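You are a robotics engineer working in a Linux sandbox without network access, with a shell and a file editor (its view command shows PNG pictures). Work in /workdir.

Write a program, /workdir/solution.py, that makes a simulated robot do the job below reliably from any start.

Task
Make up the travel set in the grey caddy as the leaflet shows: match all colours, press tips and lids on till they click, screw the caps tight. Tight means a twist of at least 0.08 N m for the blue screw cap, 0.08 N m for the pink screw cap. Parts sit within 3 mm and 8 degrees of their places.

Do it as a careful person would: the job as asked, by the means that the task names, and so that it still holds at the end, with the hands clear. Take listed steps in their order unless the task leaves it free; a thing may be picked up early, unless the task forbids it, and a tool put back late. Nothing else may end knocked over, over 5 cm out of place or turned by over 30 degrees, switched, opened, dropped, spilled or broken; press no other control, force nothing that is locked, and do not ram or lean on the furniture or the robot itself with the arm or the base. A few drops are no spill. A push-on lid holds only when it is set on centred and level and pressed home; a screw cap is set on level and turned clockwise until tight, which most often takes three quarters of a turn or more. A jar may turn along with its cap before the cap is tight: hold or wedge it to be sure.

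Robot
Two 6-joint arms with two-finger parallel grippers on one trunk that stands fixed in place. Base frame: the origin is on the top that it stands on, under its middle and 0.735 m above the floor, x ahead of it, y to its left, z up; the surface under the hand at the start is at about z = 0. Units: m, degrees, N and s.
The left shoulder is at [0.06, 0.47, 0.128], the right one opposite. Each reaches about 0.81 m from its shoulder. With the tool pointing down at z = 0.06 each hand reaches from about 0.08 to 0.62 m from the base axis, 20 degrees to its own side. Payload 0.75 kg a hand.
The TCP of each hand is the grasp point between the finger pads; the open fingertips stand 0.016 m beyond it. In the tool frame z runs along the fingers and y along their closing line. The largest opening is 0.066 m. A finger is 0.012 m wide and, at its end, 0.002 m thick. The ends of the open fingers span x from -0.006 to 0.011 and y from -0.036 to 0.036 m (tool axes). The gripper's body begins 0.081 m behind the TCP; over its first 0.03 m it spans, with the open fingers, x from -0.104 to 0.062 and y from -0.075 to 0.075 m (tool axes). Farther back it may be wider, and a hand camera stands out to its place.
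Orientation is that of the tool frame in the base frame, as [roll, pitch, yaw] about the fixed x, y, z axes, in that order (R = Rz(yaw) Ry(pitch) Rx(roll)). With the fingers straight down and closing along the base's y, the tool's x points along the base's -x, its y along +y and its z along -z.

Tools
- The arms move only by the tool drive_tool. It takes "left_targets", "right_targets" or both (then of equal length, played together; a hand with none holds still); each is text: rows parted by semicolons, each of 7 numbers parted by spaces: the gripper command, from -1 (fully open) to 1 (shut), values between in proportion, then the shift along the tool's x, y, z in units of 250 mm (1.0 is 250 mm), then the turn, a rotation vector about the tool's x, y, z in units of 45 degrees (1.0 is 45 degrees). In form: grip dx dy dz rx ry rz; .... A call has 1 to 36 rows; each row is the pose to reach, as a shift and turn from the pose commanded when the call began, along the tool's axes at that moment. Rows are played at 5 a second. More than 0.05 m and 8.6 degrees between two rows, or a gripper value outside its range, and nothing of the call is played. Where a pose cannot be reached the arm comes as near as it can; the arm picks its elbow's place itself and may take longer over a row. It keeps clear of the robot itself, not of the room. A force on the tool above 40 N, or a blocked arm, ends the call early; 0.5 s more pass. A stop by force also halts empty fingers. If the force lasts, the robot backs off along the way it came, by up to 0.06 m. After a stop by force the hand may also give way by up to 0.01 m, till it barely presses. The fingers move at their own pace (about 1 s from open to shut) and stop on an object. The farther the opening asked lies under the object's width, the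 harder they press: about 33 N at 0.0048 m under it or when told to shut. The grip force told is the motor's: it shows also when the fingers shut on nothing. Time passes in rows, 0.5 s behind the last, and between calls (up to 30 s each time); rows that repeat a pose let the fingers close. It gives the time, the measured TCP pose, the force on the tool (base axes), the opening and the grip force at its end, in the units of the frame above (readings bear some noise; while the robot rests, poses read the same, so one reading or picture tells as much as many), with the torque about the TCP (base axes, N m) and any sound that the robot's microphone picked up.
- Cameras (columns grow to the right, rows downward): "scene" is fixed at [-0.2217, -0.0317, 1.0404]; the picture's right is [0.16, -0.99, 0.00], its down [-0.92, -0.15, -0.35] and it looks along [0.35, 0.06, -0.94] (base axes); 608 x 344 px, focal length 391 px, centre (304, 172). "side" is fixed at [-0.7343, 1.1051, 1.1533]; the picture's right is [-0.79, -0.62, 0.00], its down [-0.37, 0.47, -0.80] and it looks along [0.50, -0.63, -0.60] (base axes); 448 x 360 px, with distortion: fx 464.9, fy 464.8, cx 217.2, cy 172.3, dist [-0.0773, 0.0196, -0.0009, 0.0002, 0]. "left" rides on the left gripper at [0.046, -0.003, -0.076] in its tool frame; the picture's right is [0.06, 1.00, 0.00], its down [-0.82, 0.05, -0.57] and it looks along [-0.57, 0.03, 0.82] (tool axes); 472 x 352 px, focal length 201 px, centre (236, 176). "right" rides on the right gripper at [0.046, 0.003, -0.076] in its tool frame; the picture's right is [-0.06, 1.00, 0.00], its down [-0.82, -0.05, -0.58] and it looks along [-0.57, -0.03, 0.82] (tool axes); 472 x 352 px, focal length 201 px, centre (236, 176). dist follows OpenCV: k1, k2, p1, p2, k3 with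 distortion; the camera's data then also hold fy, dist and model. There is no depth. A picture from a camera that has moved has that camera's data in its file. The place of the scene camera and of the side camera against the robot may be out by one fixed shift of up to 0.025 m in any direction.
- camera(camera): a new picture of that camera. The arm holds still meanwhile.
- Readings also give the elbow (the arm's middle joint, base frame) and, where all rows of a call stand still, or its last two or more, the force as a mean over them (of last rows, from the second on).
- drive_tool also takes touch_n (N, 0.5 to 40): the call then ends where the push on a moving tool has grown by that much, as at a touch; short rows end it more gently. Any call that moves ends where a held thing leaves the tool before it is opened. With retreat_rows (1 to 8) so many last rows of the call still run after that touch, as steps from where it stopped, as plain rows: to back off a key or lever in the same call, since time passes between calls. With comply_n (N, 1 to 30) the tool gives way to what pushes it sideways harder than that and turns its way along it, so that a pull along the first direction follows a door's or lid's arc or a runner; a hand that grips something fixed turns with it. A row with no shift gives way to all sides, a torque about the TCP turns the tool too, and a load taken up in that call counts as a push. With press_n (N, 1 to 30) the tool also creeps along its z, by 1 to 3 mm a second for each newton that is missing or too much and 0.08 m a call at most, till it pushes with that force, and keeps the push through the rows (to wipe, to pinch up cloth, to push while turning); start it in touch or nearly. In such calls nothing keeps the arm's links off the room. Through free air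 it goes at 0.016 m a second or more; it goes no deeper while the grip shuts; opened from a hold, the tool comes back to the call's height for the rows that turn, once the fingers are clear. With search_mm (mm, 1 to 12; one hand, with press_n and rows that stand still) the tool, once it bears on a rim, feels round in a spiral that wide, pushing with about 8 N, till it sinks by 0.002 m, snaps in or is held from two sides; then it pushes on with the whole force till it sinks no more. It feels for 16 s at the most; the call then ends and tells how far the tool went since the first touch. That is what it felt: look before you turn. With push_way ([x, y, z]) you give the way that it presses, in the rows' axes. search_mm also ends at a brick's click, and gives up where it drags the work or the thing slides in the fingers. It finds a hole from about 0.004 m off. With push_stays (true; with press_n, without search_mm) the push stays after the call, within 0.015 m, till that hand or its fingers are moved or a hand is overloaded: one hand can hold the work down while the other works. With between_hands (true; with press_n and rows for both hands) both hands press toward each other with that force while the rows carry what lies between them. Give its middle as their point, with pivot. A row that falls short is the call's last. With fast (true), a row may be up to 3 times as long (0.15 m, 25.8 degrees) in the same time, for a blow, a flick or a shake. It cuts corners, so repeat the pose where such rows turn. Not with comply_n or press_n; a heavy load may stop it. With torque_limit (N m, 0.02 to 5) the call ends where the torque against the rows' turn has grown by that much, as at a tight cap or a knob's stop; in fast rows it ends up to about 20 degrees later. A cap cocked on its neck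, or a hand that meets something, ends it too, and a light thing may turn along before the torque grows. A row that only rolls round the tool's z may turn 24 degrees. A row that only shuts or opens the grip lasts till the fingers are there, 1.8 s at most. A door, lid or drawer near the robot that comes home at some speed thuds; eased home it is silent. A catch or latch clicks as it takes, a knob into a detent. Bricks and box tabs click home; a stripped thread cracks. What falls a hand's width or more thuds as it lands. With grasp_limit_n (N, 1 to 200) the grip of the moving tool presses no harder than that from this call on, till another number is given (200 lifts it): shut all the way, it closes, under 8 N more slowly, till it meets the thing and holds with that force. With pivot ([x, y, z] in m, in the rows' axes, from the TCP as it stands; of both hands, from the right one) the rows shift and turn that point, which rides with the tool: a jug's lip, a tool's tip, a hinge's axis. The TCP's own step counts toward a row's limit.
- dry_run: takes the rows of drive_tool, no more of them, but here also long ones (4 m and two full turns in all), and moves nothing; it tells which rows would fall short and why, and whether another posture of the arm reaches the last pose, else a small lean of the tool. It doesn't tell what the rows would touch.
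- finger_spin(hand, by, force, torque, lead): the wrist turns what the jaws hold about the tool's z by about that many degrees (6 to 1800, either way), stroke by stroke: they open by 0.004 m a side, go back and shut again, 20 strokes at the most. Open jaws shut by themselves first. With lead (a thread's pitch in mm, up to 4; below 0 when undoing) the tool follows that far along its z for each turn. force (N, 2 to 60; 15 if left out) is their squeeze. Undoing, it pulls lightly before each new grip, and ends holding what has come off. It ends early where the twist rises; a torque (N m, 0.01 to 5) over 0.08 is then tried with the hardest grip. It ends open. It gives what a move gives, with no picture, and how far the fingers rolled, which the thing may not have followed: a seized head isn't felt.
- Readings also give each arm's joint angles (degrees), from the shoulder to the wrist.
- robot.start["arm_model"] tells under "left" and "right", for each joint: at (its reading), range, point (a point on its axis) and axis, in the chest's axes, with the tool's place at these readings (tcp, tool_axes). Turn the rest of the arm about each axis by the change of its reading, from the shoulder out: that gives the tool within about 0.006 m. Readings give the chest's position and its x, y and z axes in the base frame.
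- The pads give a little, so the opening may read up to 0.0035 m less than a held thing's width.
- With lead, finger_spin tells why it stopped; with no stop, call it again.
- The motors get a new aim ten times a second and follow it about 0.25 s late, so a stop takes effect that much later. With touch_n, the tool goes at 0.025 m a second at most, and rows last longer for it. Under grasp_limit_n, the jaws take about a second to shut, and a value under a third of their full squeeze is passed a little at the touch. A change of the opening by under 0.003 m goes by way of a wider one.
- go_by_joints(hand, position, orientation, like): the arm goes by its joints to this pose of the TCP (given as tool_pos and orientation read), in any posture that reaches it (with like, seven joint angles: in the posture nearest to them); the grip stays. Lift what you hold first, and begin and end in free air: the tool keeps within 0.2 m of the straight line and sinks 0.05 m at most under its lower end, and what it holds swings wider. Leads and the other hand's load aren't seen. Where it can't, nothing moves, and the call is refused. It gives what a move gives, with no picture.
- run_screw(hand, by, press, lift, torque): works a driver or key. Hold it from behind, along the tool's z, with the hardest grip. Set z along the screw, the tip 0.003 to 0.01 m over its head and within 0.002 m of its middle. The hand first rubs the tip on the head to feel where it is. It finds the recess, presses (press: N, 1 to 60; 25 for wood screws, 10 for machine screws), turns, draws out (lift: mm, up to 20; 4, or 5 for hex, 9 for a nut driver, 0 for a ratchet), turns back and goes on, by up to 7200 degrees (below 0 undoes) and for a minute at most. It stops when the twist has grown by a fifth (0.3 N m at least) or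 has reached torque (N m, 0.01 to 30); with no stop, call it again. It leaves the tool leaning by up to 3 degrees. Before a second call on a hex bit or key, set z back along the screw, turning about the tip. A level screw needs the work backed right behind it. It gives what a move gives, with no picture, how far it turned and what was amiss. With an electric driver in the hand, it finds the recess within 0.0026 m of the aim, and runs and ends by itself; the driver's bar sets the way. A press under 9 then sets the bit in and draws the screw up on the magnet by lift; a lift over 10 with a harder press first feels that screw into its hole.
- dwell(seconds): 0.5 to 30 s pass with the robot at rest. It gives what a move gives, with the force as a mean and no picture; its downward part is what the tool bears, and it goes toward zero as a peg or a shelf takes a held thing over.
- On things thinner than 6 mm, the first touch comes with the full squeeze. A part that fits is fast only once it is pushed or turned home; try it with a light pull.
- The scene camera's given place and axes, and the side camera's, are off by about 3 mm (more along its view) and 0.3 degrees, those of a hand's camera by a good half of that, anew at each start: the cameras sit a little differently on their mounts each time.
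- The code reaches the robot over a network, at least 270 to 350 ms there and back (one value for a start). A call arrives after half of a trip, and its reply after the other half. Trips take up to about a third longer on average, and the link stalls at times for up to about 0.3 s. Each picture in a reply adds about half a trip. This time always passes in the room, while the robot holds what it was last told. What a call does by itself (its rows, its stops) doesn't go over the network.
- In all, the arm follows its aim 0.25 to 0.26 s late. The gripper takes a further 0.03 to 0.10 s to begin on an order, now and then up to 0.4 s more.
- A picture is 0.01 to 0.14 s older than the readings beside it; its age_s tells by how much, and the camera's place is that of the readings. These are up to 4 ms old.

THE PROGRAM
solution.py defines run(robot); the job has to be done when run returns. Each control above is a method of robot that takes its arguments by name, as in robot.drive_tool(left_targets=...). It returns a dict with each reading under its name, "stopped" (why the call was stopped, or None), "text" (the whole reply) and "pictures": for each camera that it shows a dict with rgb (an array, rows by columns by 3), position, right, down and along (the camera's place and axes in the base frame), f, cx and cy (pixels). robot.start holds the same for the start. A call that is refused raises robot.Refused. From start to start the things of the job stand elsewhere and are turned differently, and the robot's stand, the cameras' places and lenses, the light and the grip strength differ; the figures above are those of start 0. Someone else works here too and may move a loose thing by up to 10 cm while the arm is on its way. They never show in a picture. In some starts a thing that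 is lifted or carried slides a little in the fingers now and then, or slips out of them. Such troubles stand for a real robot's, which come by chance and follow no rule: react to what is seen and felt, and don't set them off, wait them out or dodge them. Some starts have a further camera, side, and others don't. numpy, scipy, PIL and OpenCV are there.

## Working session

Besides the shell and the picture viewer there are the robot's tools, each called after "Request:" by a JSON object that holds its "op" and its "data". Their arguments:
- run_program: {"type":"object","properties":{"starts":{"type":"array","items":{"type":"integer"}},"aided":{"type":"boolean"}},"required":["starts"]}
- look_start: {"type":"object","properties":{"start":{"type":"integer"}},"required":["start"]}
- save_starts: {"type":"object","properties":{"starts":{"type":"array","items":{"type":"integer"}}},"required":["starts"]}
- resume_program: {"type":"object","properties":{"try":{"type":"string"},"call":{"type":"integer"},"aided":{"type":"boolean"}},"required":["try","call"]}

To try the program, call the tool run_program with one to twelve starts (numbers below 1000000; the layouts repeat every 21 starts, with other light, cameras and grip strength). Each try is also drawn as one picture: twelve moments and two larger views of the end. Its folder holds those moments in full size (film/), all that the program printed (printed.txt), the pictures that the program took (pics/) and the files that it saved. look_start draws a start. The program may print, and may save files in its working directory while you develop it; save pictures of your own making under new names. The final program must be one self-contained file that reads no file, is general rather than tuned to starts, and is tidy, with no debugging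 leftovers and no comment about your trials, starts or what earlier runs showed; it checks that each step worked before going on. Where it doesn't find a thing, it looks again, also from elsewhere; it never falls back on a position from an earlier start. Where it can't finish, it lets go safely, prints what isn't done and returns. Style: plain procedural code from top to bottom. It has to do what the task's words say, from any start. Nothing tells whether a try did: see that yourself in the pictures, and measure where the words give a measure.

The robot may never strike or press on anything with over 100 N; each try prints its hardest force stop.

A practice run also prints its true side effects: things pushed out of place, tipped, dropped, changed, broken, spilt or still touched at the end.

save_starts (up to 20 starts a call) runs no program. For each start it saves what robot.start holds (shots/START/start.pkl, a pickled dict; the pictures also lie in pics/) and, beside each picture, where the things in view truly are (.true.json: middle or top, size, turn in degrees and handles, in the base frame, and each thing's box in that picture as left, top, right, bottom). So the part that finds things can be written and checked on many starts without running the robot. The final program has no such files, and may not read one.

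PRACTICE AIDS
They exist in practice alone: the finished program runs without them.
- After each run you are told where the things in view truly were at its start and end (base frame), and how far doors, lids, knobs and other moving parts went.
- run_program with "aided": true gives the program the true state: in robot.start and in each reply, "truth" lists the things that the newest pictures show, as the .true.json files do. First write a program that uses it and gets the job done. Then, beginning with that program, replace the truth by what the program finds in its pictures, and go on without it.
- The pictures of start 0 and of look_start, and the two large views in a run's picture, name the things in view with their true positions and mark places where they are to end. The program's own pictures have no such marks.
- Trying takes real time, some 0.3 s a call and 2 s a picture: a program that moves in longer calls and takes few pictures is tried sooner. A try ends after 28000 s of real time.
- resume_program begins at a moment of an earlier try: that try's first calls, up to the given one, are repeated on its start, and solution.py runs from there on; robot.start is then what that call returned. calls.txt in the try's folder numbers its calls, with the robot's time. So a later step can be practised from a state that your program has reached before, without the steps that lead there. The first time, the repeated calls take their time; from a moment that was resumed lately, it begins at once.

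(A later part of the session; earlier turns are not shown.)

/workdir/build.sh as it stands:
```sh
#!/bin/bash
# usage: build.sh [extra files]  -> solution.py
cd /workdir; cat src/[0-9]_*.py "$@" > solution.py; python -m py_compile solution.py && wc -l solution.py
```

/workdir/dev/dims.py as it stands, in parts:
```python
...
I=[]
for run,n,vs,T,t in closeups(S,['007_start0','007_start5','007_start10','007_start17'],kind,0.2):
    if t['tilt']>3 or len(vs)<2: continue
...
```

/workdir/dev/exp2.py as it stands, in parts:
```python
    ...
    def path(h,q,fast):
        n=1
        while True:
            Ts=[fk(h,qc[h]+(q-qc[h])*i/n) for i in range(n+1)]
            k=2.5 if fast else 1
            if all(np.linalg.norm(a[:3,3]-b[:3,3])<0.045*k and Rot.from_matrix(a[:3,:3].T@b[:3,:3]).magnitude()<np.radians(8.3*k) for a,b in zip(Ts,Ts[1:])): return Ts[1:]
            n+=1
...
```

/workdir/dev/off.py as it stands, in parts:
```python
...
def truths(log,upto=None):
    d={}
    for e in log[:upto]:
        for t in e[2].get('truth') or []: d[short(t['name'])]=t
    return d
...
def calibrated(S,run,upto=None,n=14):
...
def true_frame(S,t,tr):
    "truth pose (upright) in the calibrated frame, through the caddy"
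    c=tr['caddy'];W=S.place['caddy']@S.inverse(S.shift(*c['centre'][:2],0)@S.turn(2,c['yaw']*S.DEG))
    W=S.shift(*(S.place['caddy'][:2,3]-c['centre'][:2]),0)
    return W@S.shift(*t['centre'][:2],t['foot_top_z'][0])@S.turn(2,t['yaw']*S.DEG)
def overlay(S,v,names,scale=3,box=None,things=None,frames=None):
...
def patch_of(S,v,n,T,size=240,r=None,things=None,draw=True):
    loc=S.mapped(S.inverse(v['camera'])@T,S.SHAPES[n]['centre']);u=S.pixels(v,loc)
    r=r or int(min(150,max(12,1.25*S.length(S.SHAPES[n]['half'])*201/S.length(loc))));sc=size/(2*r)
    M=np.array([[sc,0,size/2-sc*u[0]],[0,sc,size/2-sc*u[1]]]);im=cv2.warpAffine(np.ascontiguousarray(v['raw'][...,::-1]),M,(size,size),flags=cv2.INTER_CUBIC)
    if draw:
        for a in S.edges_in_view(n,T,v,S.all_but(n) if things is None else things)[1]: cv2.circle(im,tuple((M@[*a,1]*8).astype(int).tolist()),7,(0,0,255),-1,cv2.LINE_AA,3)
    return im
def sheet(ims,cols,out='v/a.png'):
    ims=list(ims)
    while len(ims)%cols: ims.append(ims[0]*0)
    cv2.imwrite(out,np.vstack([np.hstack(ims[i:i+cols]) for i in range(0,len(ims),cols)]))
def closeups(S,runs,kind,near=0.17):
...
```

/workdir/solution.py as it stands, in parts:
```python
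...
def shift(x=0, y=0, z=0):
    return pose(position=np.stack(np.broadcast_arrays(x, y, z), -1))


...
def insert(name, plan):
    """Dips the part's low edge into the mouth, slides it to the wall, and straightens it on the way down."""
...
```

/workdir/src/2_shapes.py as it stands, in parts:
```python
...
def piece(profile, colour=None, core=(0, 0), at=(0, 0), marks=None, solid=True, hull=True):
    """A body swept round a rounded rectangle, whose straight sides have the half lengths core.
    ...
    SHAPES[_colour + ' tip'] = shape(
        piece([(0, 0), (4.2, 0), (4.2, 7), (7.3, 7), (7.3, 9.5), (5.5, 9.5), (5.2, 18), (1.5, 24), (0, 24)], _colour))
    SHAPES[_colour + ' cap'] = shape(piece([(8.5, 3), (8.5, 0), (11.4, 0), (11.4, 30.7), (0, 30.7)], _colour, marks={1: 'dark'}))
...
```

Request:
{"op": "resume_program", "data": {"try": "016_start2", "call": 237, "aided": true}}

```text
start 2: the program ran to its end; ended at 422 s after 33 calls; force stops 0; side effects: ts blue cap is still touched; picture: runs/017_start2/film.png
truly, at the start (base frame, m): travel caddy middle [0.137, -0.044, 0.014], turned -84.0 degrees; blue dropper bottle middle [0.137, 0.098, 0.041], turned 47.0 degrees; pink dropper bottle middle [0.043, 0.226, 0.041], turned 75.0 degrees; flat lens case middle [0.256, -0.341, 0.009], turned -110.0 degrees; pocket mirror middle [0.206, -0.245, 0.037], turned -90.0 degrees; lens applicator middle [0.205, 0.175, 0.038], turned -90.0 degrees; blue dropper tip middle [0.23, -0.038, 0.012], turned -80.0 degrees; blue screw cap middle [0.223, 0.237, 0.024], turned 46.0 degrees; pink dropper tip middle [0.231, -0.083, 0.012], turned -170.0 degrees; pink screw cap middle [0.118, 0.209, 0.024], turned 149.0 degrees; white press lid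 middle [-0.011, -0.106, 0.006], turned -77.0 degrees; green press lid middle [-0.031, -0.173, 0.006], turned 129.0 degrees; travel set leaflet middle [0.359, -0.035, 0.133], turned -90.0 degrees; first travel set parts board middle [0.14, 0.175, 0.01], turned -90.0 degrees; second travel set parts board middle [0.14, -0.245, 0.011], turned -90.0 degrees
truly, at the end (base frame, m): travel caddy middle [0.134, -0.05, 0.014], turned -83.0 degrees; blue dropper bottle middle [0.153, 0.006, 0.042], turned -83.0 degrees; pink dropper bottle middle [0.043, 0.226, 0.041], turned 75.0 degrees; flat lens case middle [0.256, -0.341, 0.009], turned -110.0 degrees; pocket mirror middle [0.206, -0.245, 0.037], turned -90.0 degrees; lens applicator middle [0.205, 0.175, 0.038], turned -90.0 degrees; blue screw cap middle [0.154, 0.001, 0.079], turned -75.0 degrees; pink dropper tip middle [0.231, -0.083, 0.012], turned -170.0 degrees; pink screw cap middle [0.118, 0.209, 0.024], turned 150.0 degrees; white press lid middle [-0.011, -0.106, 0.006], turned -77.0 degrees; green press lid middle [-0.031, -0.173, 0.006], turned 129.0 degrees; first travel set parts board middle [0.14, 0.175, 0.01], turned -90.0 degrees; travel set leaflet middle [0.359, -0.035, 0.133], turned -90.0 degrees; second travel set parts board middle [0.14, -0.245, 0.011], turned -90.0 degrees
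m['q'][5])/DEG;r=_out[1][-1][2]
                     ~~~~^^^^^
  File "solution.py", line 1295, in step
    return bear(hand,raised(M,rel()[2]*MM)@turn(Z,now-a*DEG),-6*UP,rows)
  File "solution.py", line 601, in bear
    return play(hand, aims, **options)[hand + '_ft_force'][Z]
           ~~~~^^^^^^^^^^^^^^^^^^^^^^^
  File "solution.py", line 437, in play
    raise Trouble('the %s arm was stopped: %s' % (hand, reply['stopped'] or 'out of reach'))
<run_path>.Trouble: the left arm was stopped: stopped in row 3 (left hand): the held thing left the tool; the commanded pose is now the measured one
```

```bash
cd /workdir && grep -v -E "trim|CHECK" runs/017_start2/dbg.txt | cut -c1-150 | sed 's/  */ /g' | head -50
```

```text
[1 372] turned 11.38 [ 1.75 0.08 -9.65] lag -0.64 2.90 [-0.06, -0.09, 0.08]
[2 372] truth [('caddy', -82.0, 0.0), ('blue bottle', -84.0, 0.008), ('blue cap', 29.0, 0.064)]
[3 374] turned 23.13 [ 1.81 0.19 -9.86] lag -0.24 3.10 [-0.06, -0.05, 0.02]
[4 375] turned 34.85 [ 1.76 0.23 -9.98] lag -0.26 4.60 [0.05, -0.04, 0.05]
[5 377] turned 46.56 [ 1.67 0.23 -10.09] lag -0.34 3.40 [-0.02, -0.04, 0.05]
[6 378] turned 57.93 [ 1.69 0.27 -10.21] lag -0.67 3.50 [-0.05, 0.11, 0.06]
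[7 380] turned 69.33 [ 1.59 0.13 -10.03] lag -0.68 2.00 [-0.08, 0.07, 0.04]
[8 381] turned 80.68 [ 1.69 0.37 -10.25] lag -0.76 3.00 [-0.1, 0.05, 0.07]
[9 381] truth [('caddy', -82.0, 0.0), ('blue bottle', -84.0, 0.008), ('blue cap', -40.0, 0.063)]
[10 383] turned 92.24 [ 1.61 0.33 -10.27] lag -0.60 3.90 [-0.06, 0.06, 0.05]
[11 385] turned 103.84 [ 1.44 0.02 -10.49] lag -0.53 4.30 [-0.1, 0.09, 0.1]
[19 406] regripped [ 79.52 24.72 81.85 -2.34 74.16 125.61] [ 1.44 0.12 -10.29]
[20 408] turned 115.68 [ 0.97 -0.9 -9.73] lag -0.37 9.60 [0.05, 0.03, 0.19]
[21 408] truth [('caddy', -82.0, 0.0), ('blue bottle', -87.0, 0.008), ('blue cap', -70.0, 0.063)]
[22 410] turned 127.33 [ 0.59 -0.61 -9.83] lag -0.54 5.70 [-0.08, 0.04, 0.19]
[23 410] truth [('caddy', -82.0, 0.0), ('blue bottle', -87.0, 0.008), ('blue cap', -81.0, 0.063)]
[24 412] turned 138.54 [ -0.52 -0.19 -10. ] lag -1.03 6.20 [0.06, 0.11, 0.39]
[25 412] truth [('caddy', -83.0, 0.0), ('blue bottle', -89.0, 0.008), ('blue cap', -83.0, 0.063)]
[26 414] turned 150.12 [-2.95 0.31 -9.7 ] lag -0.55 6.50 [0.11, 0.01, 0.19]
[27 414] truth [('caddy', -83.0, 0.0), ('blue bottle', -88.0, 0.008), ('blue cap', -82.0, 0.063)]
[28 416] turned 162.10 [-4.66 0.7 -9.87] lag -0.45 7.70 [0.11, -0.02, 0.17]
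[29 416] truth [('caddy', -83.0, 0.0), ('blue bottle', -84.0, 0.008), ('blue cap', -78.0, 0.063)]
[30 418] turned 174.11 [-6.07 2.29 -9.15] lag -0.59 9.20 [0.11, 0.04, 0.18]
[31 418] truth [('caddy', -83.0, 0.0), ('blue bottle', -85.0, 0.007), ('blue cap', -79.0, 0.062)]
[32 420] turned 186.33 [-6.21 2.59 -8.72] lag -0.49 10.10 [0.12, -0.01, 0.1]
[33 422] > drive_tool stopped in row 3 (left hand): the held thing left the tool; the commanded pose is now the measured one
[33 422] Traceback (most recent call last):
 File "solution.py", line 1255, in run
 (globals().get('experiment') or _job)(_Rec(robot))
 ~~~~~~~~~~~~~~~~~~~~~~~~~~~~~~~~~~~~~^^^^^^^^^^^^^
 File "solution.py", line 1303, in experiment
 q0=arm['q'][5];f=step(a,2);total+=(q0-arm['q'][5])/DEG;r=_out[1][-1][2]
 ~~~~^^^^^
 File "solution.py", line 1295, in step
 return bear(hand,raised(M,rel()[2]*MM)@turn(Z,now-a*DEG),-6*UP,rows)
 File "solution.py", line 601, in bear
 return play(hand, aims, **options)[hand + '_ft_force'][Z]
 ~~~~^^^^^^^^^^^^^^^^^^^^^^^
 File "solution.py", line 437, in play
 raise Trouble('the %s arm was stopped: %s' % (hand, reply['stopped'] or 'out of reach'))
<run_path>.Trouble: the left arm was stopped: stopped in row 3 (left hand): the held thing left the tool; the commanded pose is now the measured one

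[33 422] real 84 cpu 0
```

```bash
cd /workdir && cat dev/dims.py && cat > t36.py <<'E'
import sys;sys.path.insert(0,'dev')
from off import *
import solution as S
ims=[]
for run,n,vs,T,t in closeups(S,['007_start5','007_start10','007_start17','007_start0'],'tip',0.15):
    print(run,n,len(vs),t['foot_top_z'])
    T=S.shift(*np.array(t['centre'])+[*(T[:2,3]-t['centre'][:2]),0])@S.shift(z=-0.012)
    for v in vs[-3:]: ims.append(patch_of(S,v,n,T,size=260,r=30,draw=False))
sheet(ims[:24],6)
E
python t36.py
```

```text
import sys;sys.path.insert(0,'dev')
from off import *
import solution as S
from solution import *
from scipy.spatial import cKDTree
import copy
def tip(p,c): return shape(piece([(0,0),(p[7],0),(p[0],p[8]),(p[0],p[1]),(p[9],p[1]),(p[9],p[2]),(p[3],p[2]),(p[4],p[5]),(p[6],24),(0,24)],c))
def cap(p,c): return shape(piece([(p[0]-0.4,0),(p[0],0),(p[1],0),(p[1],p[2]),(0,p[2])],c))
def bottle(p,c): return shape(piece([(0,0,0),(p[0]-1,0),(p[0],1),(p[0],p[2]),(p[3],p[4],0),(p[3],66,0),(p[5],66,0),(p[5],62,0)],c,core=(p[1]-p[0],)*2,marks={6:'dark'}))
def lid(p,c): return shape(post(p[0],0,p[1],colour=c))
def case(p,c): return shape(slab(p[0],p[1],0,p[2],p[3],marks={2:'any'}),*[piece([(p[4],p[2]),(p[4],p[5]),(p[6],p[5]),(p[6],p[2]+1)],k,at=(s*p[7],0),marks={2:k}) for k,s in(('green',1),('white',-1))])
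def appl(p,c): return shape(piece([(0,0),(p[0],0),(p[0],p[1]),(p[2],p[3]),(p[2],p[4]),(p[5],p[6]),(p[5],60),(0,60)],'yellow'))
K={'tip':(tip,[4.3,7,8.5,5.5,5.3,17,1.6,3.8,1,7.5]),'cap':(cap,[8.5,11.5,31]),'bottle':(bottle,[4,13,46,7.5,52,4.6]),'lid':(lid,[14.5,12]),
   'case':(case,[70,32,8,6,12,17,10,17.5]),'applicator':(appl,[5,44,2.8,50,54,6,58.5])}
kind=sys.argv[1];fn,p=K[kind];p=np.array(eval(sys.argv[2]) if len(sys.argv)>2 else p,float)+0.013
I=[]
for run,n,vs,T,t in closeups(S,['007_start0','007_start5','007_start10','007_start17'],kind,0.2):
    if t['tilt']>3 or len(vs)<2: continue
    I.append([n,vs,T,true_frame])
    I[-1][3]={k:place[k] for k in('table',)}
    if kind=='applicator': I[-1][3]['left board']=shift(0,0,-0.008)@T@shift(0,-0.065,0)
p+=np.random.default_rng(0).uniform(0,0.02,len(p))
def dk(p,k,c,E):
    F=fn(p+1e-4*np.eye(len(p))[k],c)['edges'][:,:3];d,i=cKDTree(F).query(E);return (F[i]-E)/1e-4*(d<1e-6)[:,None]
p0=p.copy()
for it in range(5):
    H=np.diag(1/np.full(len(p),1.5**2));g=H@(p-p0);ims=[];sh=[]
    for inst in I:
        n,vs,T,th=inst;c=n.split()[0];SHAPES[n]=fn(p,c);E=SHAPES[n]['edges'][:,:3]
        dE=np.stack([dk(p,k,c,E) for k in range(len(p))],-1);tree=cKDTree(E)
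        f=fit(n,T,vs,(4,4,0.3,.1,.1,5),reaches=(8,6,4,3,2) if it==0 else(3,2),things=th);inst[2]=T=f['pose']
        for v in vs:
            f=fit(n,T,[v],(1,1,0.4,.2,.2,.5),reaches=(3,2,2),things=th);Tv=f['pose'];sh.append(f['share'])
            pts,at,nn,mx,sz=edges_in_view(n,Tv,v,th)
            if len(pts)<20: continue
            al,st=find_edges(v,at,nn,mx,2.5);seen=inverse(v['camera'])@Tv;loc=mapped(seen,pts)
            sl=np.c_[nn,-(nn*loc[:,:2]).sum(1)/loc[:,2]]*201/loc[:,2:]@seen[:3,:3]
            J=np.c_[np.einsum('ni,nik->nk',sl,dE[tree.query(pts)[1]]),sl*MM];w=sz*st/(1+(al/0.6)**2)/0.25
            A=J.T@(J*w[:,None]);b=-J.T@(w*al);m=len(p);A[m:,m:]+=np.diag([1,1,6.]);X_=A[:m,m:]@np.linalg.inv(A[m:,m:])
            H+=A[:m,:m]-X_@A[m:,:m];g+=b[:m]-X_@b[m:]
            ims.append((length(seen[:3,3]),patch_of(S,v,n,Tv,250,things=th)))
    p=p-np.linalg.solve(H,g)
print(kind,p,np.sqrt(np.diag(np.linalg.inv(H))),'share',np.mean(sh),len(sh))
pickle.dump([a[1] for a in sorted(ims,key=lambda a:a[0])[:6]],open('v/dim_%s.pkl'%kind,'wb'))
007_start5 blue tip 5 [-0.006, 0.019]
007_start5 pink tip 3 [0.008, 0.032]
007_start10 miss [1.22 0.86 2.82 1.17 0.85 1.23 2.   2.69 1.2  2.84 2.69 0.72 1.47]
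007_start10 blue tip 7 [0.0, 0.024]
007_start10 pink tip 0 [0.0, 0.024]
007_start17 miss [0.87 2.3  2.39 3.69 3.   2.35 1.81 1.49 0.99 1.88 1.27]
007_start17 blue tip 2 [-0.005, 0.018]
007_start17 pink tip 6 [0.0, 0.024]
007_start0 miss [0.64 1.09 2.38 2.44 1.14 1.67 1.02 2.93 1.15 1.82 0.77 1.57]
007_start0 pink tip 3 [0.0, 0.024]
007_start0 blue tip 2 [0.0, 0.024]
```

View /workdir/v/a.png

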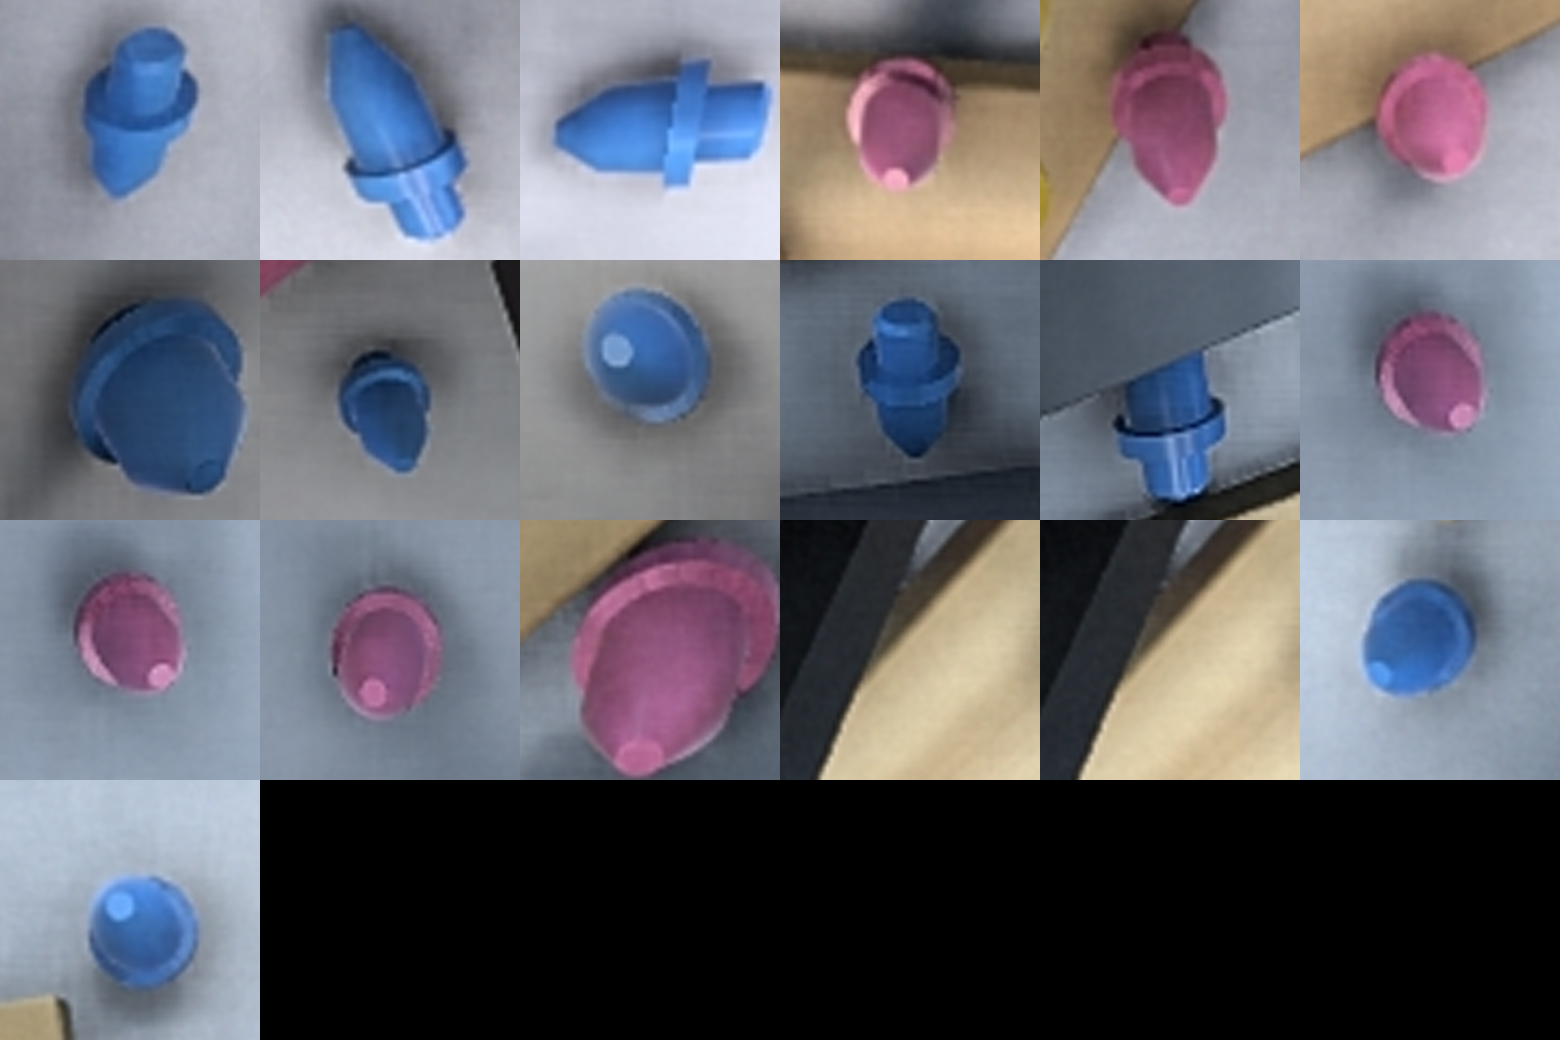

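```bash
cd /workdir && python - <<'E'
s=open('src/2_shapes.py').read()
s=s.replace("piece([(0, 0), (4.2, 0), (4.2, 7), (7.3, 7), (7.3, 9.5), (5.5, 9.5), (5.2, 18), (1.5, 24), (0, 24)], _colour))",
"piece([(0, 0), (3.6, 0), (4.3, 1), (4.3, 7), (7.1, 7), (7.1, 9.5), (5.2, 9.5), (4.6, 17.5), (1.6, 24), (0, 24)], _colour))")
open('src/2_shapes.py','w').write(s)
E
./build.sh dev/rec.py; sed -i "s/^def run(robot):\n    begin/XX/" src/9_run.py; tail -5 src/9_run.py
```

```text
1259 solution.py


def run(robot):
    begin(robot)
    survey_pictures()
```

Request:
{"op": "run_program", "data": {"starts": [6,11,12,13,14,15,16,18,19], "aided": true}}

```text
start 6: the program ran to its end; ended at 72 s after 48 calls; force stops 0; side effects: none; picture: runs/018_start6/film.png
truly, at the start (base frame, m): travel caddy middle [0.14, 0.06, 0.014], turned -90.0 degrees; blue dropper bottle middle [0.048, 0.239, 0.021], turned 0.0 degrees; pink dropper bottle middle [-0.028, 0.335, 0.013], turned 180.0 degrees; flat lens case middle [0.128, -0.303, 0.013], turned 43.0 degrees; pocket mirror middle [0.206, -0.197, 0.037], turned -97.0 degrees; lens applicator middle [0.187, 0.287, 0.038], turned -99.0 degrees; blue dropper tip middle [0.17, 0.169, 0.012], turned -5.0 degrees; blue screw cap middle [0.221, 0.36, 0.024], turned 179.0 degrees; pink dropper tip middle [0.287, 0.303, 0.012], turned -147.0 degrees; pink screw cap middle [0.1, 0.339, 0.024], turned -133.0 degrees; white press lid middle [0.141, -0.105, 0.014], turned 31.0 degrees; green press lid middle [0.147, -0.162, 0.014], turned 144.0 degrees; first travel set parts board middle [0.123, 0.298, 0.01], turned -99.0 degrees; travel set leaflet middle [0.377, 0.057, 0.133], turned -91.0 degrees; second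 travel set parts board middle [0.14, -0.189, 0.011], turned -97.0 degrees
truly, at the end (base frame, m): travel caddy middle [0.14, 0.06, 0.014], turned -90.0 degrees; blue dropper bottle middle [0.048, 0.239, 0.021], turned 0.0 degrees; pink dropper bottle middle [-0.028, 0.335, 0.013], turned 180.0 degrees; flat lens case middle [0.128, -0.303, 0.013], turned 43.0 degrees; pocket mirror middle [0.206, -0.197, 0.037], turned -97.0 degrees; lens applicator middle [0.187, 0.287, 0.038], turned -99.0 degrees; blue dropper tip middle [0.17, 0.169, 0.012], turned -5.0 degrees; blue screw cap middle [0.221, 0.36, 0.024], turned 179.0 degrees; pink dropper tip middle [0.287, 0.303, 0.012], turned -147.0 degrees; pink screw cap middle [0.1, 0.339, 0.024], turned -133.0 degrees; white press lid middle [0.141, -0.105, 0.014], turned 31.0 degrees; green press lid middle [0.147, -0.162, 0.014], turned 144.0 degrees; first travel set parts board middle [0.123, 0.298, 0.01], turned -99.0 degrees; second travel set parts board middle [0.14, -0.189, 0.011], turned -97.0 degrees; travel set leaflet middle [0.377, 0.057, 0.133], turned -91.0 degrees

start 11: the program ran to its end; ended at 69 s after 48 calls; force stops 0; side effects: none; picture: runs/018_start11/film.png
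truly, at the start (base frame, m): travel caddy middle [0.127, -0.051, 0.014], turned -95.0 degrees; blue dropper bottle middle [0.223, 0.102, 0.041], turned -163.0 degrees; pink dropper bottle middle [-0.038, 0.123, 0.033], turned -176.0 degrees; flat lens case middle [0.019, -0.192, 0.014], turned 152.0 degrees; pocket mirror middle [0.206, -0.245, 0.037], turned -90.0 degrees; lens applicator middle [0.205, 0.175, 0.038], turned -90.0 degrees; blue dropper tip middle [0.216, 0.141, 0.02], turned 103.0 degrees; blue screw cap middle [0.156, 0.224, 0.024], turned -152.0 degrees; pink dropper tip middle [0.082, 0.293, 0.012], turned 120.0 degrees; pink screw cap middle [0.247, 0.329, 0.016], turned 116.0 degrees; white press lid middle [0.148, -0.299, 0.014], turned 68.0 degrees; green press lid middle [-0.054, -0.232, 0.006], turned -80.0 degrees; travel set leaflet middle [0.364, 0.018, 0.133], turned -91.0 degrees; first travel set parts board middle [0.14, 0.175, 0.01], turned -90.0 degrees; second travel set parts board middle [0.14, -0.245, 0.011], turned -90.0 degrees
truly, at the end (base frame, m): travel caddy middle [0.127, -0.051, 0.014], turned -95.0 degrees; blue dropper bottle middle [0.223, 0.102, 0.041], turned -163.0 degrees; pink dropper bottle middle [-0.038, 0.123, 0.033], turned -176.0 degrees; flat lens case middle [0.019, -0.192, 0.014], turned 152.0 degrees; pocket mirror middle [0.206, -0.245, 0.037], turned -90.0 degrees; lens applicator middle [0.205, 0.175, 0.038], turned -90.0 degrees; blue dropper tip middle [0.216, 0.141, 0.02], turned 103.0 degrees; blue screw cap middle [0.156, 0.224, 0.024], turned -152.0 degrees; pink dropper tip middle [0.082, 0.293, 0.012], turned 120.0 degrees; pink screw cap middle [0.247, 0.329, 0.016], turned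 116.0 degrees; white press lid middle [0.148, -0.299, 0.014], turned 68.0 degrees; green press lid middle [-0.054, -0.232, 0.006], turned -80.0 degrees; second travel set parts board middle [0.14, -0.245, 0.011], turned -90.0 degrees; first travel set parts board middle [0.14, 0.175, 0.01], turned -90.0 degrees; travel set leaflet middle [0.364, 0.018, 0.133], turned -91.0 degrees

start 12: the program ran to its end; ended at 68 s after 48 calls; force stops 0; side effects: none; picture: runs/018_start12/film.png
truly, at the start (base frame, m): travel caddy middle [0.15, -0.043, 0.014], turned -90.0 degrees; blue dropper bottle middle [0.009, 0.324, 0.033], turned -158.0 degrees; pink dropper bottle middle [0.142, 0.056, 0.034], turned -90.0 degrees; flat lens case middle [0.04, -0.144, 0.012], turned -3.0 degrees; pocket mirror middle [0.206, -0.245, 0.037], turned -90.0 degrees; lens applicator middle [0.181, 0.174, 0.038], turned -88.0 degrees; blue dropper tip middle [0.241, 0.178, 0.006], turned 71.0 degrees; blue screw cap middle [0.107, 0.324, 0.016], turned -38.0 degrees; pink dropper tip middle [0.247, -0.061, 0.012], turned 89.0 degrees; pink screw cap middle [0.147, 0.256, 0.024], turned -54.0 degrees; white press lid middle [0.225, -0.32, 0.014], turned -59.0 degrees; green press lid middle [0.393, -0.322, 0.006], turned -156.0 degrees; travel set leaflet middle [0.383, -0.023, 0.133], turned -89.0 degrees; first travel set parts board middle [0.116, 0.172, 0.01], turned -88.0 degrees; second travel set parts board middle [0.14, -0.245, 0.011], turned -90.0 degrees
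truly, at the end (base frame, m): travel caddy middle [0.15, -0.043, 0.014], turned -90.0 degrees; blue dropper bottle middle [0.009, 0.324, 0.033], turned -158.0 degrees; pink dropper bottle middle [0.142, 0.056, 0.034], turned -90.0 degrees; flat lens case middle [0.04, -0.144, 0.012], turned -3.0 degrees; pocket mirror middle [0.206, -0.245, 0.037], turned -90.0 degrees; lens applicator middle [0.181, 0.174, 0.038], turned -88.0 degrees; blue dropper tip middle [0.241, 0.178, 0.006], turned 71.0 degrees; blue screw cap middle [0.107, 0.324, 0.016], turned -38.0 degrees; pink dropper tip middle [0.247, -0.061, 0.012], turned 89.0 degrees; pink screw cap middle [0.147, 0.256, 0.024], turned -54.0 degrees; white press lid middle [0.225, -0.32, 0.014], turned -59.0 degrees; green press lid middle [0.393, -0.322, 0.006], turned -156.0 degrees; second travel set parts board middle [0.14, -0.245, 0.011], turned -90.0 degrees; first travel set parts board middle [0.116, 0.172, 0.01], turned -88.0 degrees; travel set leaflet middle [0.383, -0.023, 0.133], turned -89.0 degrees

start 13: the program ran to its end; ended at 70 s after 48 calls; force stops 0; side effects: none; picture: runs/018_start13/film.png
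truly, at the start (base frame, m): travel caddy middle [0.137, 0.0, 0.014], turned -85.0 degrees; blue dropper bottle middle [0.271, 0.225, 0.031], turned -177.0 degrees; pink dropper bottle middle [0.132, 0.367, 0.033], turned -63.0 degrees; flat lens case middle [0.072, -0.289, 0.017], turned 38.0 degrees; pocket mirror middle [0.214, -0.212, 0.037], turned -89.0 degrees; lens applicator middle [0.205, 0.225, 0.038], turned -90.0 degrees; blue dropper tip middle [0.007, 0.252, 0.006], turned -99.0 degrees; blue screw cap middle [0.055, 0.202, 0.024], turned 24.0 degrees; pink dropper tip middle [0.169, 0.192, 0.02], turned -87.0 degrees; pink screw cap middle [0.121, 0.141, 0.024], turned 36.0 degrees; white press lid middle [0.242, -0.055, 0.006], turned -93.0 degrees; green press lid middle [0.238, 0.066, 0.006], turned 164.0 degrees; travel set leaflet middle [0.374, 0.036, 0.133], turned -90.0 degrees; first travel set parts board middle [0.14, 0.225, 0.01], turned -90.0 degrees
truly, at the end (base frame, m): travel caddy middle [0.137, 0.0, 0.014], turned -85.0 degrees; blue dropper bottle middle [0.271, 0.225, 0.031], turned -177.0 degrees; pink dropper bottle middle [0.132, 0.367, 0.033], turned -63.0 degrees; flat lens case middle [0.072, -0.289, 0.017], turned 38.0 degrees; pocket mirror middle [0.214, -0.212, 0.037], turned -89.0 degrees; lens applicator middle [0.205, 0.225, 0.038], turned -90.0 degrees; blue dropper tip middle [0.007, 0.252, 0.006], turned -99.0 degrees; blue screw cap middle [0.055, 0.202, 0.024], turned 24.0 degrees; pink dropper tip middle [0.169, 0.192, 0.02], turned -87.0 degrees; pink screw cap middle [0.121, 0.141, 0.024], turned 36.0 degrees; white press lid middle [0.242, -0.055, 0.006], turned -93.0 degrees; green press lid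 middle [0.238, 0.066, 0.006], turned 164.0 degrees; first travel set parts board middle [0.14, 0.225, 0.01], turned -90.0 degrees; second travel set parts board middle [0.148, -0.213, 0.011], turned -89.0 degrees; travel set leaflet middle [0.374, 0.036, 0.133], turned -90.0 degrees

start 14: the program ran to its end; ended at 71 s after 48 calls; force stops 0; side effects: none; picture: runs/018_start14/film.png
truly, at the start (base frame, m): travel caddy middle [0.167, -0.08, 0.014], turned 1.0 degrees; blue dropper bottle middle [0.205, 0.214, 0.041], turned -120.0 degrees; pink dropper bottle middle [0.076, 0.257, 0.041], turned 119.0 degrees; flat lens case middle [0.205, -0.318, 0.017], turned 87.0 degrees; pocket mirror middle [0.207, -0.24, 0.037], turned -91.0 degrees; lens applicator middle [0.205, 0.175, 0.038], turned -90.0 degrees; blue dropper tip middle [0.266, 0.251, 0.006], turned -35.0 degrees; blue screw cap middle [-0.055, 0.075, 0.016], turned -117.0 degrees; pink dropper tip middle [0.14, 0.301, 0.012], turned -13.0 degrees; pink screw cap middle [0.243, 0.041, 0.016], turned -165.0 degrees; white press lid middle [0.155, 0.044, 0.006], turned 161.0 degrees; green press lid middle [0.0, -0.116, 0.006], turned 158.0 degrees; travel set leaflet middle [0.386, -0.005, 0.133], turned -86.0 degrees; first travel set parts board middle [0.14, 0.175, 0.01], turned -90.0 degrees; second travel set parts board middle [0.141, -0.239, 0.011], turned -91.0 degrees
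truly, at the end (base frame, m): travel caddy middle [0.167, -0.08, 0.014], turned 1.0 degrees; blue dropper bottle middle [0.205, 0.214, 0.041], turned -120.0 degrees; pink dropper bottle middle [0.076, 0.257, 0.041], turned 119.0 degrees; flat lens case middle [0.205, -0.318, 0.017], turned 87.0 degrees; pocket mirror middle [0.207, -0.24, 0.037], turned -91.0 degrees; lens applicator middle [0.205, 0.175, 0.038], turned -90.0 degrees; blue dropper tip middle [0.266, 0.251, 0.006], turned -35.0 degrees; blue screw cap middle [-0.055, 0.075, 0.016], turned -117.0 degrees; pink dropper tip middle [0.14, 0.301, 0.012], turned -13.0 degrees; pink screw cap middle [0.243, 0.041, 0.016], turned -165.0 degrees; white press lid middle [0.155, 0.044, 0.006], turned 161.0 degrees; green press lid middle [0.0, -0.116, 0.006], turned 158.0 degrees; second travel set parts board middle [0.141, -0.239, 0.011], turned -91.0 degrees; first travel set parts board middle [0.14, 0.175, 0.01], turned -90.0 degrees; travel set leaflet middle [0.386, -0.005, 0.133], turned -86.0 degrees

start 15: the program ran to its end; ended at 69 s after 48 calls; force stops 0; side effects: none; picture: runs/018_start15/film.png
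truly, at the start (base frame, m): travel caddy middle [0.141, -0.028, 0.014], turned -92.0 degrees; blue dropper bottle middle [0.043, 0.132, 0.041], turned 13.0 degrees; pink dropper bottle middle [0.231, 0.349, 0.033], turned -112.0 degrees; flat lens case middle [0.018, -0.265, 0.009], turned -88.0 degrees; pocket mirror middle [0.206, -0.245, 0.037], turned -90.0 degrees; lens applicator middle [0.205, 0.175, 0.038], turned -90.0 degrees; blue dropper tip middle [0.086, 0.321, 0.012], turned 39.0 degrees; blue screw cap middle [0.136, 0.321, 0.016], turned 99.0 degrees; pink dropper tip middle [0.266, 0.283, 0.006], turned 118.0 degrees; pink screw cap middle [0.263, 0.237, 0.011], turned 92.0 degrees; white press lid middle [0.009, -0.131, 0.006], turned -42.0 degrees; green press lid middle [0.139, -0.313, 0.014], turned -105.0 degrees; travel set leaflet middle [0.367, -0.04, 0.133], turned -92.0 degrees; first travel set parts board middle [0.14, 0.175, 0.01], turned -90.0 degrees; second travel set parts board middle [0.14, -0.245, 0.011], turned -90.0 degrees
truly, at the end (base frame, m): travel caddy middle [0.141, -0.028, 0.014], turned -92.0 degrees; blue dropper bottle middle [0.043, 0.132, 0.041], turned 13.0 degrees; pink dropper bottle middle [0.231, 0.349, 0.033], turned -112.0 degrees; flat lens case middle [0.018, -0.265, 0.009], turned -88.0 degrees; pocket mirror middle [0.206, -0.245, 0.037], turned -90.0 degrees; lens applicator middle [0.205, 0.175, 0.038], turned -90.0 degrees; blue dropper tip middle [0.086, 0.321, 0.012], turned 39.0 degrees; blue screw cap middle [0.136, 0.321, 0.016], turned 99.0 degrees; pink dropper tip middle [0.266, 0.283, 0.006], turned 118.0 degrees; pink screw cap middle [0.263, 0.237, 0.011], turned 92.0 degrees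; white press lid middle [0.009, -0.131, 0.006], turned -42.0 degrees; green press lid middle [0.139, -0.313, 0.014], turned -105.0 degrees; second travel set parts board middle [0.14, -0.245, 0.011], turned -90.0 degrees; first travel set parts board middle [0.14, 0.175, 0.01], turned -90.0 degrees; travel set leaflet middle [0.367, -0.04, 0.133], turned -92.0 degrees

start 16: the program ran to its end; ended at 70 s after 48 calls; force stops 0; side effects: none; picture: runs/018_start16/film.png
truly, at the start (base frame, m): travel caddy middle [0.158, -0.056, 0.014], turned -89.0 degrees; blue dropper bottle middle [0.179, 0.135, 0.041], turned 178.0 degrees; pink dropper bottle middle [0.223, 0.059, 0.033], turned 175.0 degrees; flat lens case middle [0.02, -0.262, 0.014], turned -50.0 degrees; pocket mirror middle [0.206, -0.245, 0.037], turned -90.0 degrees; lens applicator middle [0.205, 0.175, 0.038], turned -90.0 degrees; blue screw cap middle [0.125, 0.311, 0.016], turned 107.0 degrees; pink dropper tip middle [0.218, 0.23, 0.02], turned -139.0 degrees; pink screw cap middle [0.067, 0.197, 0.024], turned -40.0 degrees; white press lid middle [0.101, -0.266, 0.014], turned -52.0 degrees; green press lid middle [0.196, -0.339, 0.011], turned -132.0 degrees; travel set leaflet middle [0.371, -0.01, 0.133], turned -90.0 degrees; first travel set parts board middle [0.14, 0.175, 0.01], turned -90.0 degrees; second travel set parts board middle [0.14, -0.245, 0.011], turned -90.0 degrees
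truly, at the end (base frame, m): travel caddy middle [0.158, -0.056, 0.014], turned -89.0 degrees; blue dropper bottle middle [0.179, 0.135, 0.041], turned 178.0 degrees; pink dropper bottle middle [0.223, 0.059, 0.033], turned 175.0 degrees; flat lens case middle [0.02, -0.262, 0.014], turned -50.0 degrees; pocket mirror middle [0.206, -0.245, 0.037], turned -90.0 degrees; lens applicator middle [0.205, 0.175, 0.038], turned -90.0 degrees; blue screw cap middle [0.125, 0.311, 0.016], turned 107.0 degrees; pink dropper tip middle [0.218, 0.23, 0.02], turned -139.0 degrees; pink screw cap middle [0.067, 0.197, 0.024], turned -40.0 degrees; white press lid middle [0.101, -0.266, 0.014], turned -52.0 degrees; green press lid middle [0.196, -0.339, 0.011], turned -132.0 degrees; second travel set parts board middle [0.14, -0.245, 0.011], turned -90.0 degrees; first travel set parts board middle [0.14, 0.175, 0.01], turned -90.0 degrees; travel set leaflet middle [0.371, -0.01, 0.133], turned -90.0 degrees

start 18: the program ran to its end; ended at 69 s after 48 calls; force stops 0; side effects: none; picture: runs/018_start18/film.png
truly, at the start (base frame, m): travel caddy middle [0.136, -0.046, 0.014], turned -88.0 degrees; blue dropper bottle middle [-0.041, 0.072, 0.033], turned -75.0 degrees; pink dropper bottle middle [0.055, 0.231, 0.041], turned -55.0 degrees; flat lens case middle [0.018, -0.202, 0.009], turned 103.0 degrees; pocket mirror middle [0.21, -0.253, 0.037], turned -91.0 degrees; lens applicator middle [0.205, 0.175, 0.038], turned -90.0 degrees; blue dropper tip middle [0.22, -0.039, 0.012], turned -156.0 degrees; blue screw cap middle [-0.047, 0.207, 0.016], turned -152.0 degrees; pink dropper tip middle [0.269, 0.1, 0.007], turned -66.0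 degrees; pink screw cap middle [0.105, 0.23, 0.024], turned 169.0 degrees; white press lid middle [0.156, -0.269, 0.014], turned -106.0 degrees; green press lid middle [0.237, -0.115, 0.006], turned 86.0 degrees; travel set leaflet middle [0.382, -0.035, 0.133], turned -88.0 degrees; first travel set parts board middle [0.14, 0.175, 0.01], turned -90.0 degrees; second travel set parts board middle [0.144, -0.251, 0.011], turned -91.0 degrees
truly, at the end (base frame, m): travel caddy middle [0.136, -0.046, 0.014], turned -88.0 degrees; blue dropper bottle middle [-0.041, 0.072, 0.033], turned -75.0 degrees; pink dropper bottle middle [0.055, 0.231, 0.041], turned -55.0 degrees; flat lens case middle [0.018, -0.202, 0.009], turned 103.0 degrees; pocket mirror middle [0.21, -0.253, 0.037], turned -91.0 degrees; lens applicator middle [0.205, 0.175, 0.038], turned -90.0 degrees; blue dropper tip middle [0.22, -0.039, 0.012], turned -156.0 degrees; blue screw cap middle [-0.047, 0.207, 0.016], turned -152.0 degrees; pink dropper tip middle [0.269, 0.1, 0.007], turned -66.0 degrees; pink screw cap middle [0.105, 0.23, 0.024], turned 169.0 degrees; white press lid middle [0.156, -0.269, 0.014], turned -106.0 degrees; green press lid middle [0.237, -0.115, 0.006], turned 86.0 degrees; second travel set parts board middle [0.144, -0.251, 0.011], turned -91.0 degrees; first travel set parts board middle [0.14, 0.175, 0.01], turned -90.0 degrees; travel set leaflet middle [0.382, -0.035, 0.133], turned -88.0 degrees

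start 19: the program ran to its end; ended at 71 s after 48 calls; force stops 0; side effects: none; picture: runs/018_start19/film.png
truly, at the start (base frame, m): travel caddy middle [0.138, -0.053, 0.014], turned -91.0 degrees; blue dropper bottle middle [0.035, 0.131, 0.041], turned 77.0 degrees; pink dropper bottle middle [0.227, -0.099, 0.033], turned 150.0 degrees; flat lens case middle [0.048, -0.253, 0.019], turned 5.0 degrees; pocket mirror middle [0.206, -0.245, 0.037], turned -90.0 degrees; lens applicator middle [0.197, 0.167, 0.038], turned -93.0 degrees; blue dropper tip middle [-0.002, 0.244, 0.012], turned -144.0 degrees; blue screw cap middle [0.136, 0.297, 0.011], turned -1.0 degrees; pink dropper tip middle [0.116, 0.14, 0.02], turned -2.0 degrees; pink screw cap middle [0.133, 0.055, 0.011], turned -4.0 degrees; white press lid middle [0.038, -0.151, 0.01], turned -25.0 degrees; green press lid middle [0.16, -0.214, 0.014], turned -96.0 degrees; travel set leaflet middle [0.392, 0.029, 0.133], turned -86.0 degrees; first travel set parts board middle [0.132, 0.17, 0.01], turned -93.0 degrees; second travel set parts board middle [0.14, -0.245, 0.011], turned -90.0 degrees
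truly, at the end (base frame, m): travel caddy middle [0.138, -0.053, 0.014], turned -91.0 degrees; blue dropper bottle middle [0.035, 0.131, 0.041], turned 77.0 degrees; pink dropper bottle middle [0.227, -0.099, 0.033], turned 150.0 degrees; flat lens case middle [0.048, -0.253, 0.019], turned 5.0 degrees; pocket mirror middle [0.206, -0.245, 0.037], turned -90.0 degrees; lens applicator middle [0.197, 0.167, 0.038], turned -93.0 degrees; blue dropper tip middle [-0.002, 0.244, 0.012], turned -144.0 degrees; blue screw cap middle [0.136, 0.297, 0.011], turned -1.0 degrees; pink dropper tip middle [0.116, 0.14, 0.02], turned -2.0 degrees; pink screw cap middle [0.133, 0.055, 0.011], turned -4.0 degrees; white press lid middle [0.038, -0.151, 0.01], turned -25.0 degrees; green press lid middle [0.16, -0.214, 0.014], turned -96.0 degrees; second travel set parts board middle [0.14, -0.245, 0.011], turned -90.0 degrees; first travel set parts board middle [0.132, 0.17, 0.01], turned -93.0 degrees; travel set leaflet middle [0.392, 0.029, 0.133], turned -86.0 degrees
```

```bash
cd /workdir && cat > t37.py <<'E'
import sys;sys.path.insert(0,'dev')
from off import *
RUNS=['006_start0','009_start1','015_start2','006_start3','006_start4','006_start5','018_start6','006_start7','006_start8','006_start9','007_start10']+['018_start%d'%k for k in(11,12,13,14,15,16)]+['007_start17','018_start18','018_start19']
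if __name__=='__main__':
  import solution as S
  for run in RUNS:
    log,V=calibrated(S,run);tr=truths(log,V[13]['call']+1)
    if run==RUNS[0]: print(tr['case'])
    print(run,len(V),[(n,t['tilt']) for n,t in tr.items() if t.get('tilt',0)>1.5],'missing',[n for n in S.SEATS if n not in tr])
E
python t37.py
```

```text
006_start0 miss [0.62 1.21 2.96 1.34 0.66 1.97 0.83 2.53 1.62 2.19 0.85 1.88]
{'name': 'flat lens case', 'centre': [0.088, -0.326, 0.017], 'size': [0.07, 0.032, 0.017], 'yaw': -17.0, 'tilt': 0, 'foot_top_z': [0.008, 0.025]}
006_start0 14 [] missing []
009_start1 22 [('case', 16)] missing []
015_start2 75 [] missing []
006_start3 miss [1.09 0.45 3.19 1.03 0.41 2.1  1.34 2.62 0.87 1.01 1.5 ]
006_start3 14 [('case', 8)] missing []
006_start4 miss [1.37 0.49 1.24 1.13 0.94 0.86 1.96 2.59 2.82 1.55 1.96 2.01]
006_start4 14 [('blue bottle', 90)] missing []
006_start5 miss [1.15 1.03 1.41 1.16 0.97 1.24 1.27 2.17 0.75 0.52]
006_start5 14 [('case', 13), ('blue tip', 104), ('blue cap', 91)] missing []
018_start6 miss [0.93 1.35 1.04 2.23 1.04 0.86 1.96 2.05 3.81 1.02 1.06 0.59]
018_start6 14 [('blue bottle', 90), ('pink bottle', 90), ('case', 7)] missing []
006_start7 miss [0.52 0.95 1.78 0.91 0.79 4.   4.52 3.84 1.64 1.81 1.7  2.83]
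006_start7 14 [('case', 12), ('pink cap', 90), ('blue tip', 104)] missing []
006_start8 miss [0.89 0.69 1.16 3.48 1.72 2.33 1.43 1.26 2.13 1.95 0.81]
006_start8 14 [] missing []
006_start9 miss [2.11 0.86 1.44 0.65 3.3  1.25 3.36 1.43 2.39 0.59 1.72 1.29]
006_start9 14 [('case', 9), ('blue tip', 104)] missing []
007_start10 47 [('blue bottle', 90), ('case', 8), ('blue cap', 90), ('pink cap', 91)] missing []
018_start11 miss [1.2  1.42 1.71 0.56 0.55 1.19 1.61 2.35 1.56 0.96 1.54 1.12]
018_start11 14 [('case', 8)] missing []
018_start12 miss [1.34 2.34 2.9  4.28 2.64 1.84 0.95 1.98 1.19 1.07 0.57]
018_start12 14 [('pink bottle', 51), ('case', 17), ('blue tip', 104)] missing []
018_start13 miss [1.57 3.46 4.85 2.6  2.09 3.68 3.62 1.6  1.81 0.91 1.32 1.48]
018_start13 14 [('blue bottle', 48), ('blue tip', 104)] missing []
018_start14 miss [0.53 1.81 2.71 1.39 0.9  1.56 0.8  1.04 1.4  2.4  1.36 1.08]
018_start14 14 [('blue tip', 104)] missing []
018_start15 miss [1.9  0.63 2.23 0.41 1.27 1.07 1.34 1.45 2.2  2.2  2.4  1.62]
018_start15 14 [('pink tip', 104), ('pink cap', 90)] missing []
018_start16 miss [1.88 2.66 2.22 4.43 1.88 2.42 2.4  2.63 2.54 1.78 0.89 2.36]
018_start16 14 [('case', 9), ('green lid', 22)] missing []
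007_start17 45 [('blue bottle', 90), ('case', 9), ('blue tip', 104), ('white lid', 23)] missing []
018_start18 miss [3.05 3.72 2.45 2.01 4.62 2.17 2.21 1.59 2.4  1.5  1.38]
018_start18 14 [('pink tip', 90)] missing []
018_start19 miss [1.03 1.11 0.9  2.38 1.03 1.16 2.27 2.14 1.73 1.5  0.48]
018_start19 14 [('case', 13), ('blue cap', 90), ('pink cap', 90), ('white lid', 17)] missing []
```

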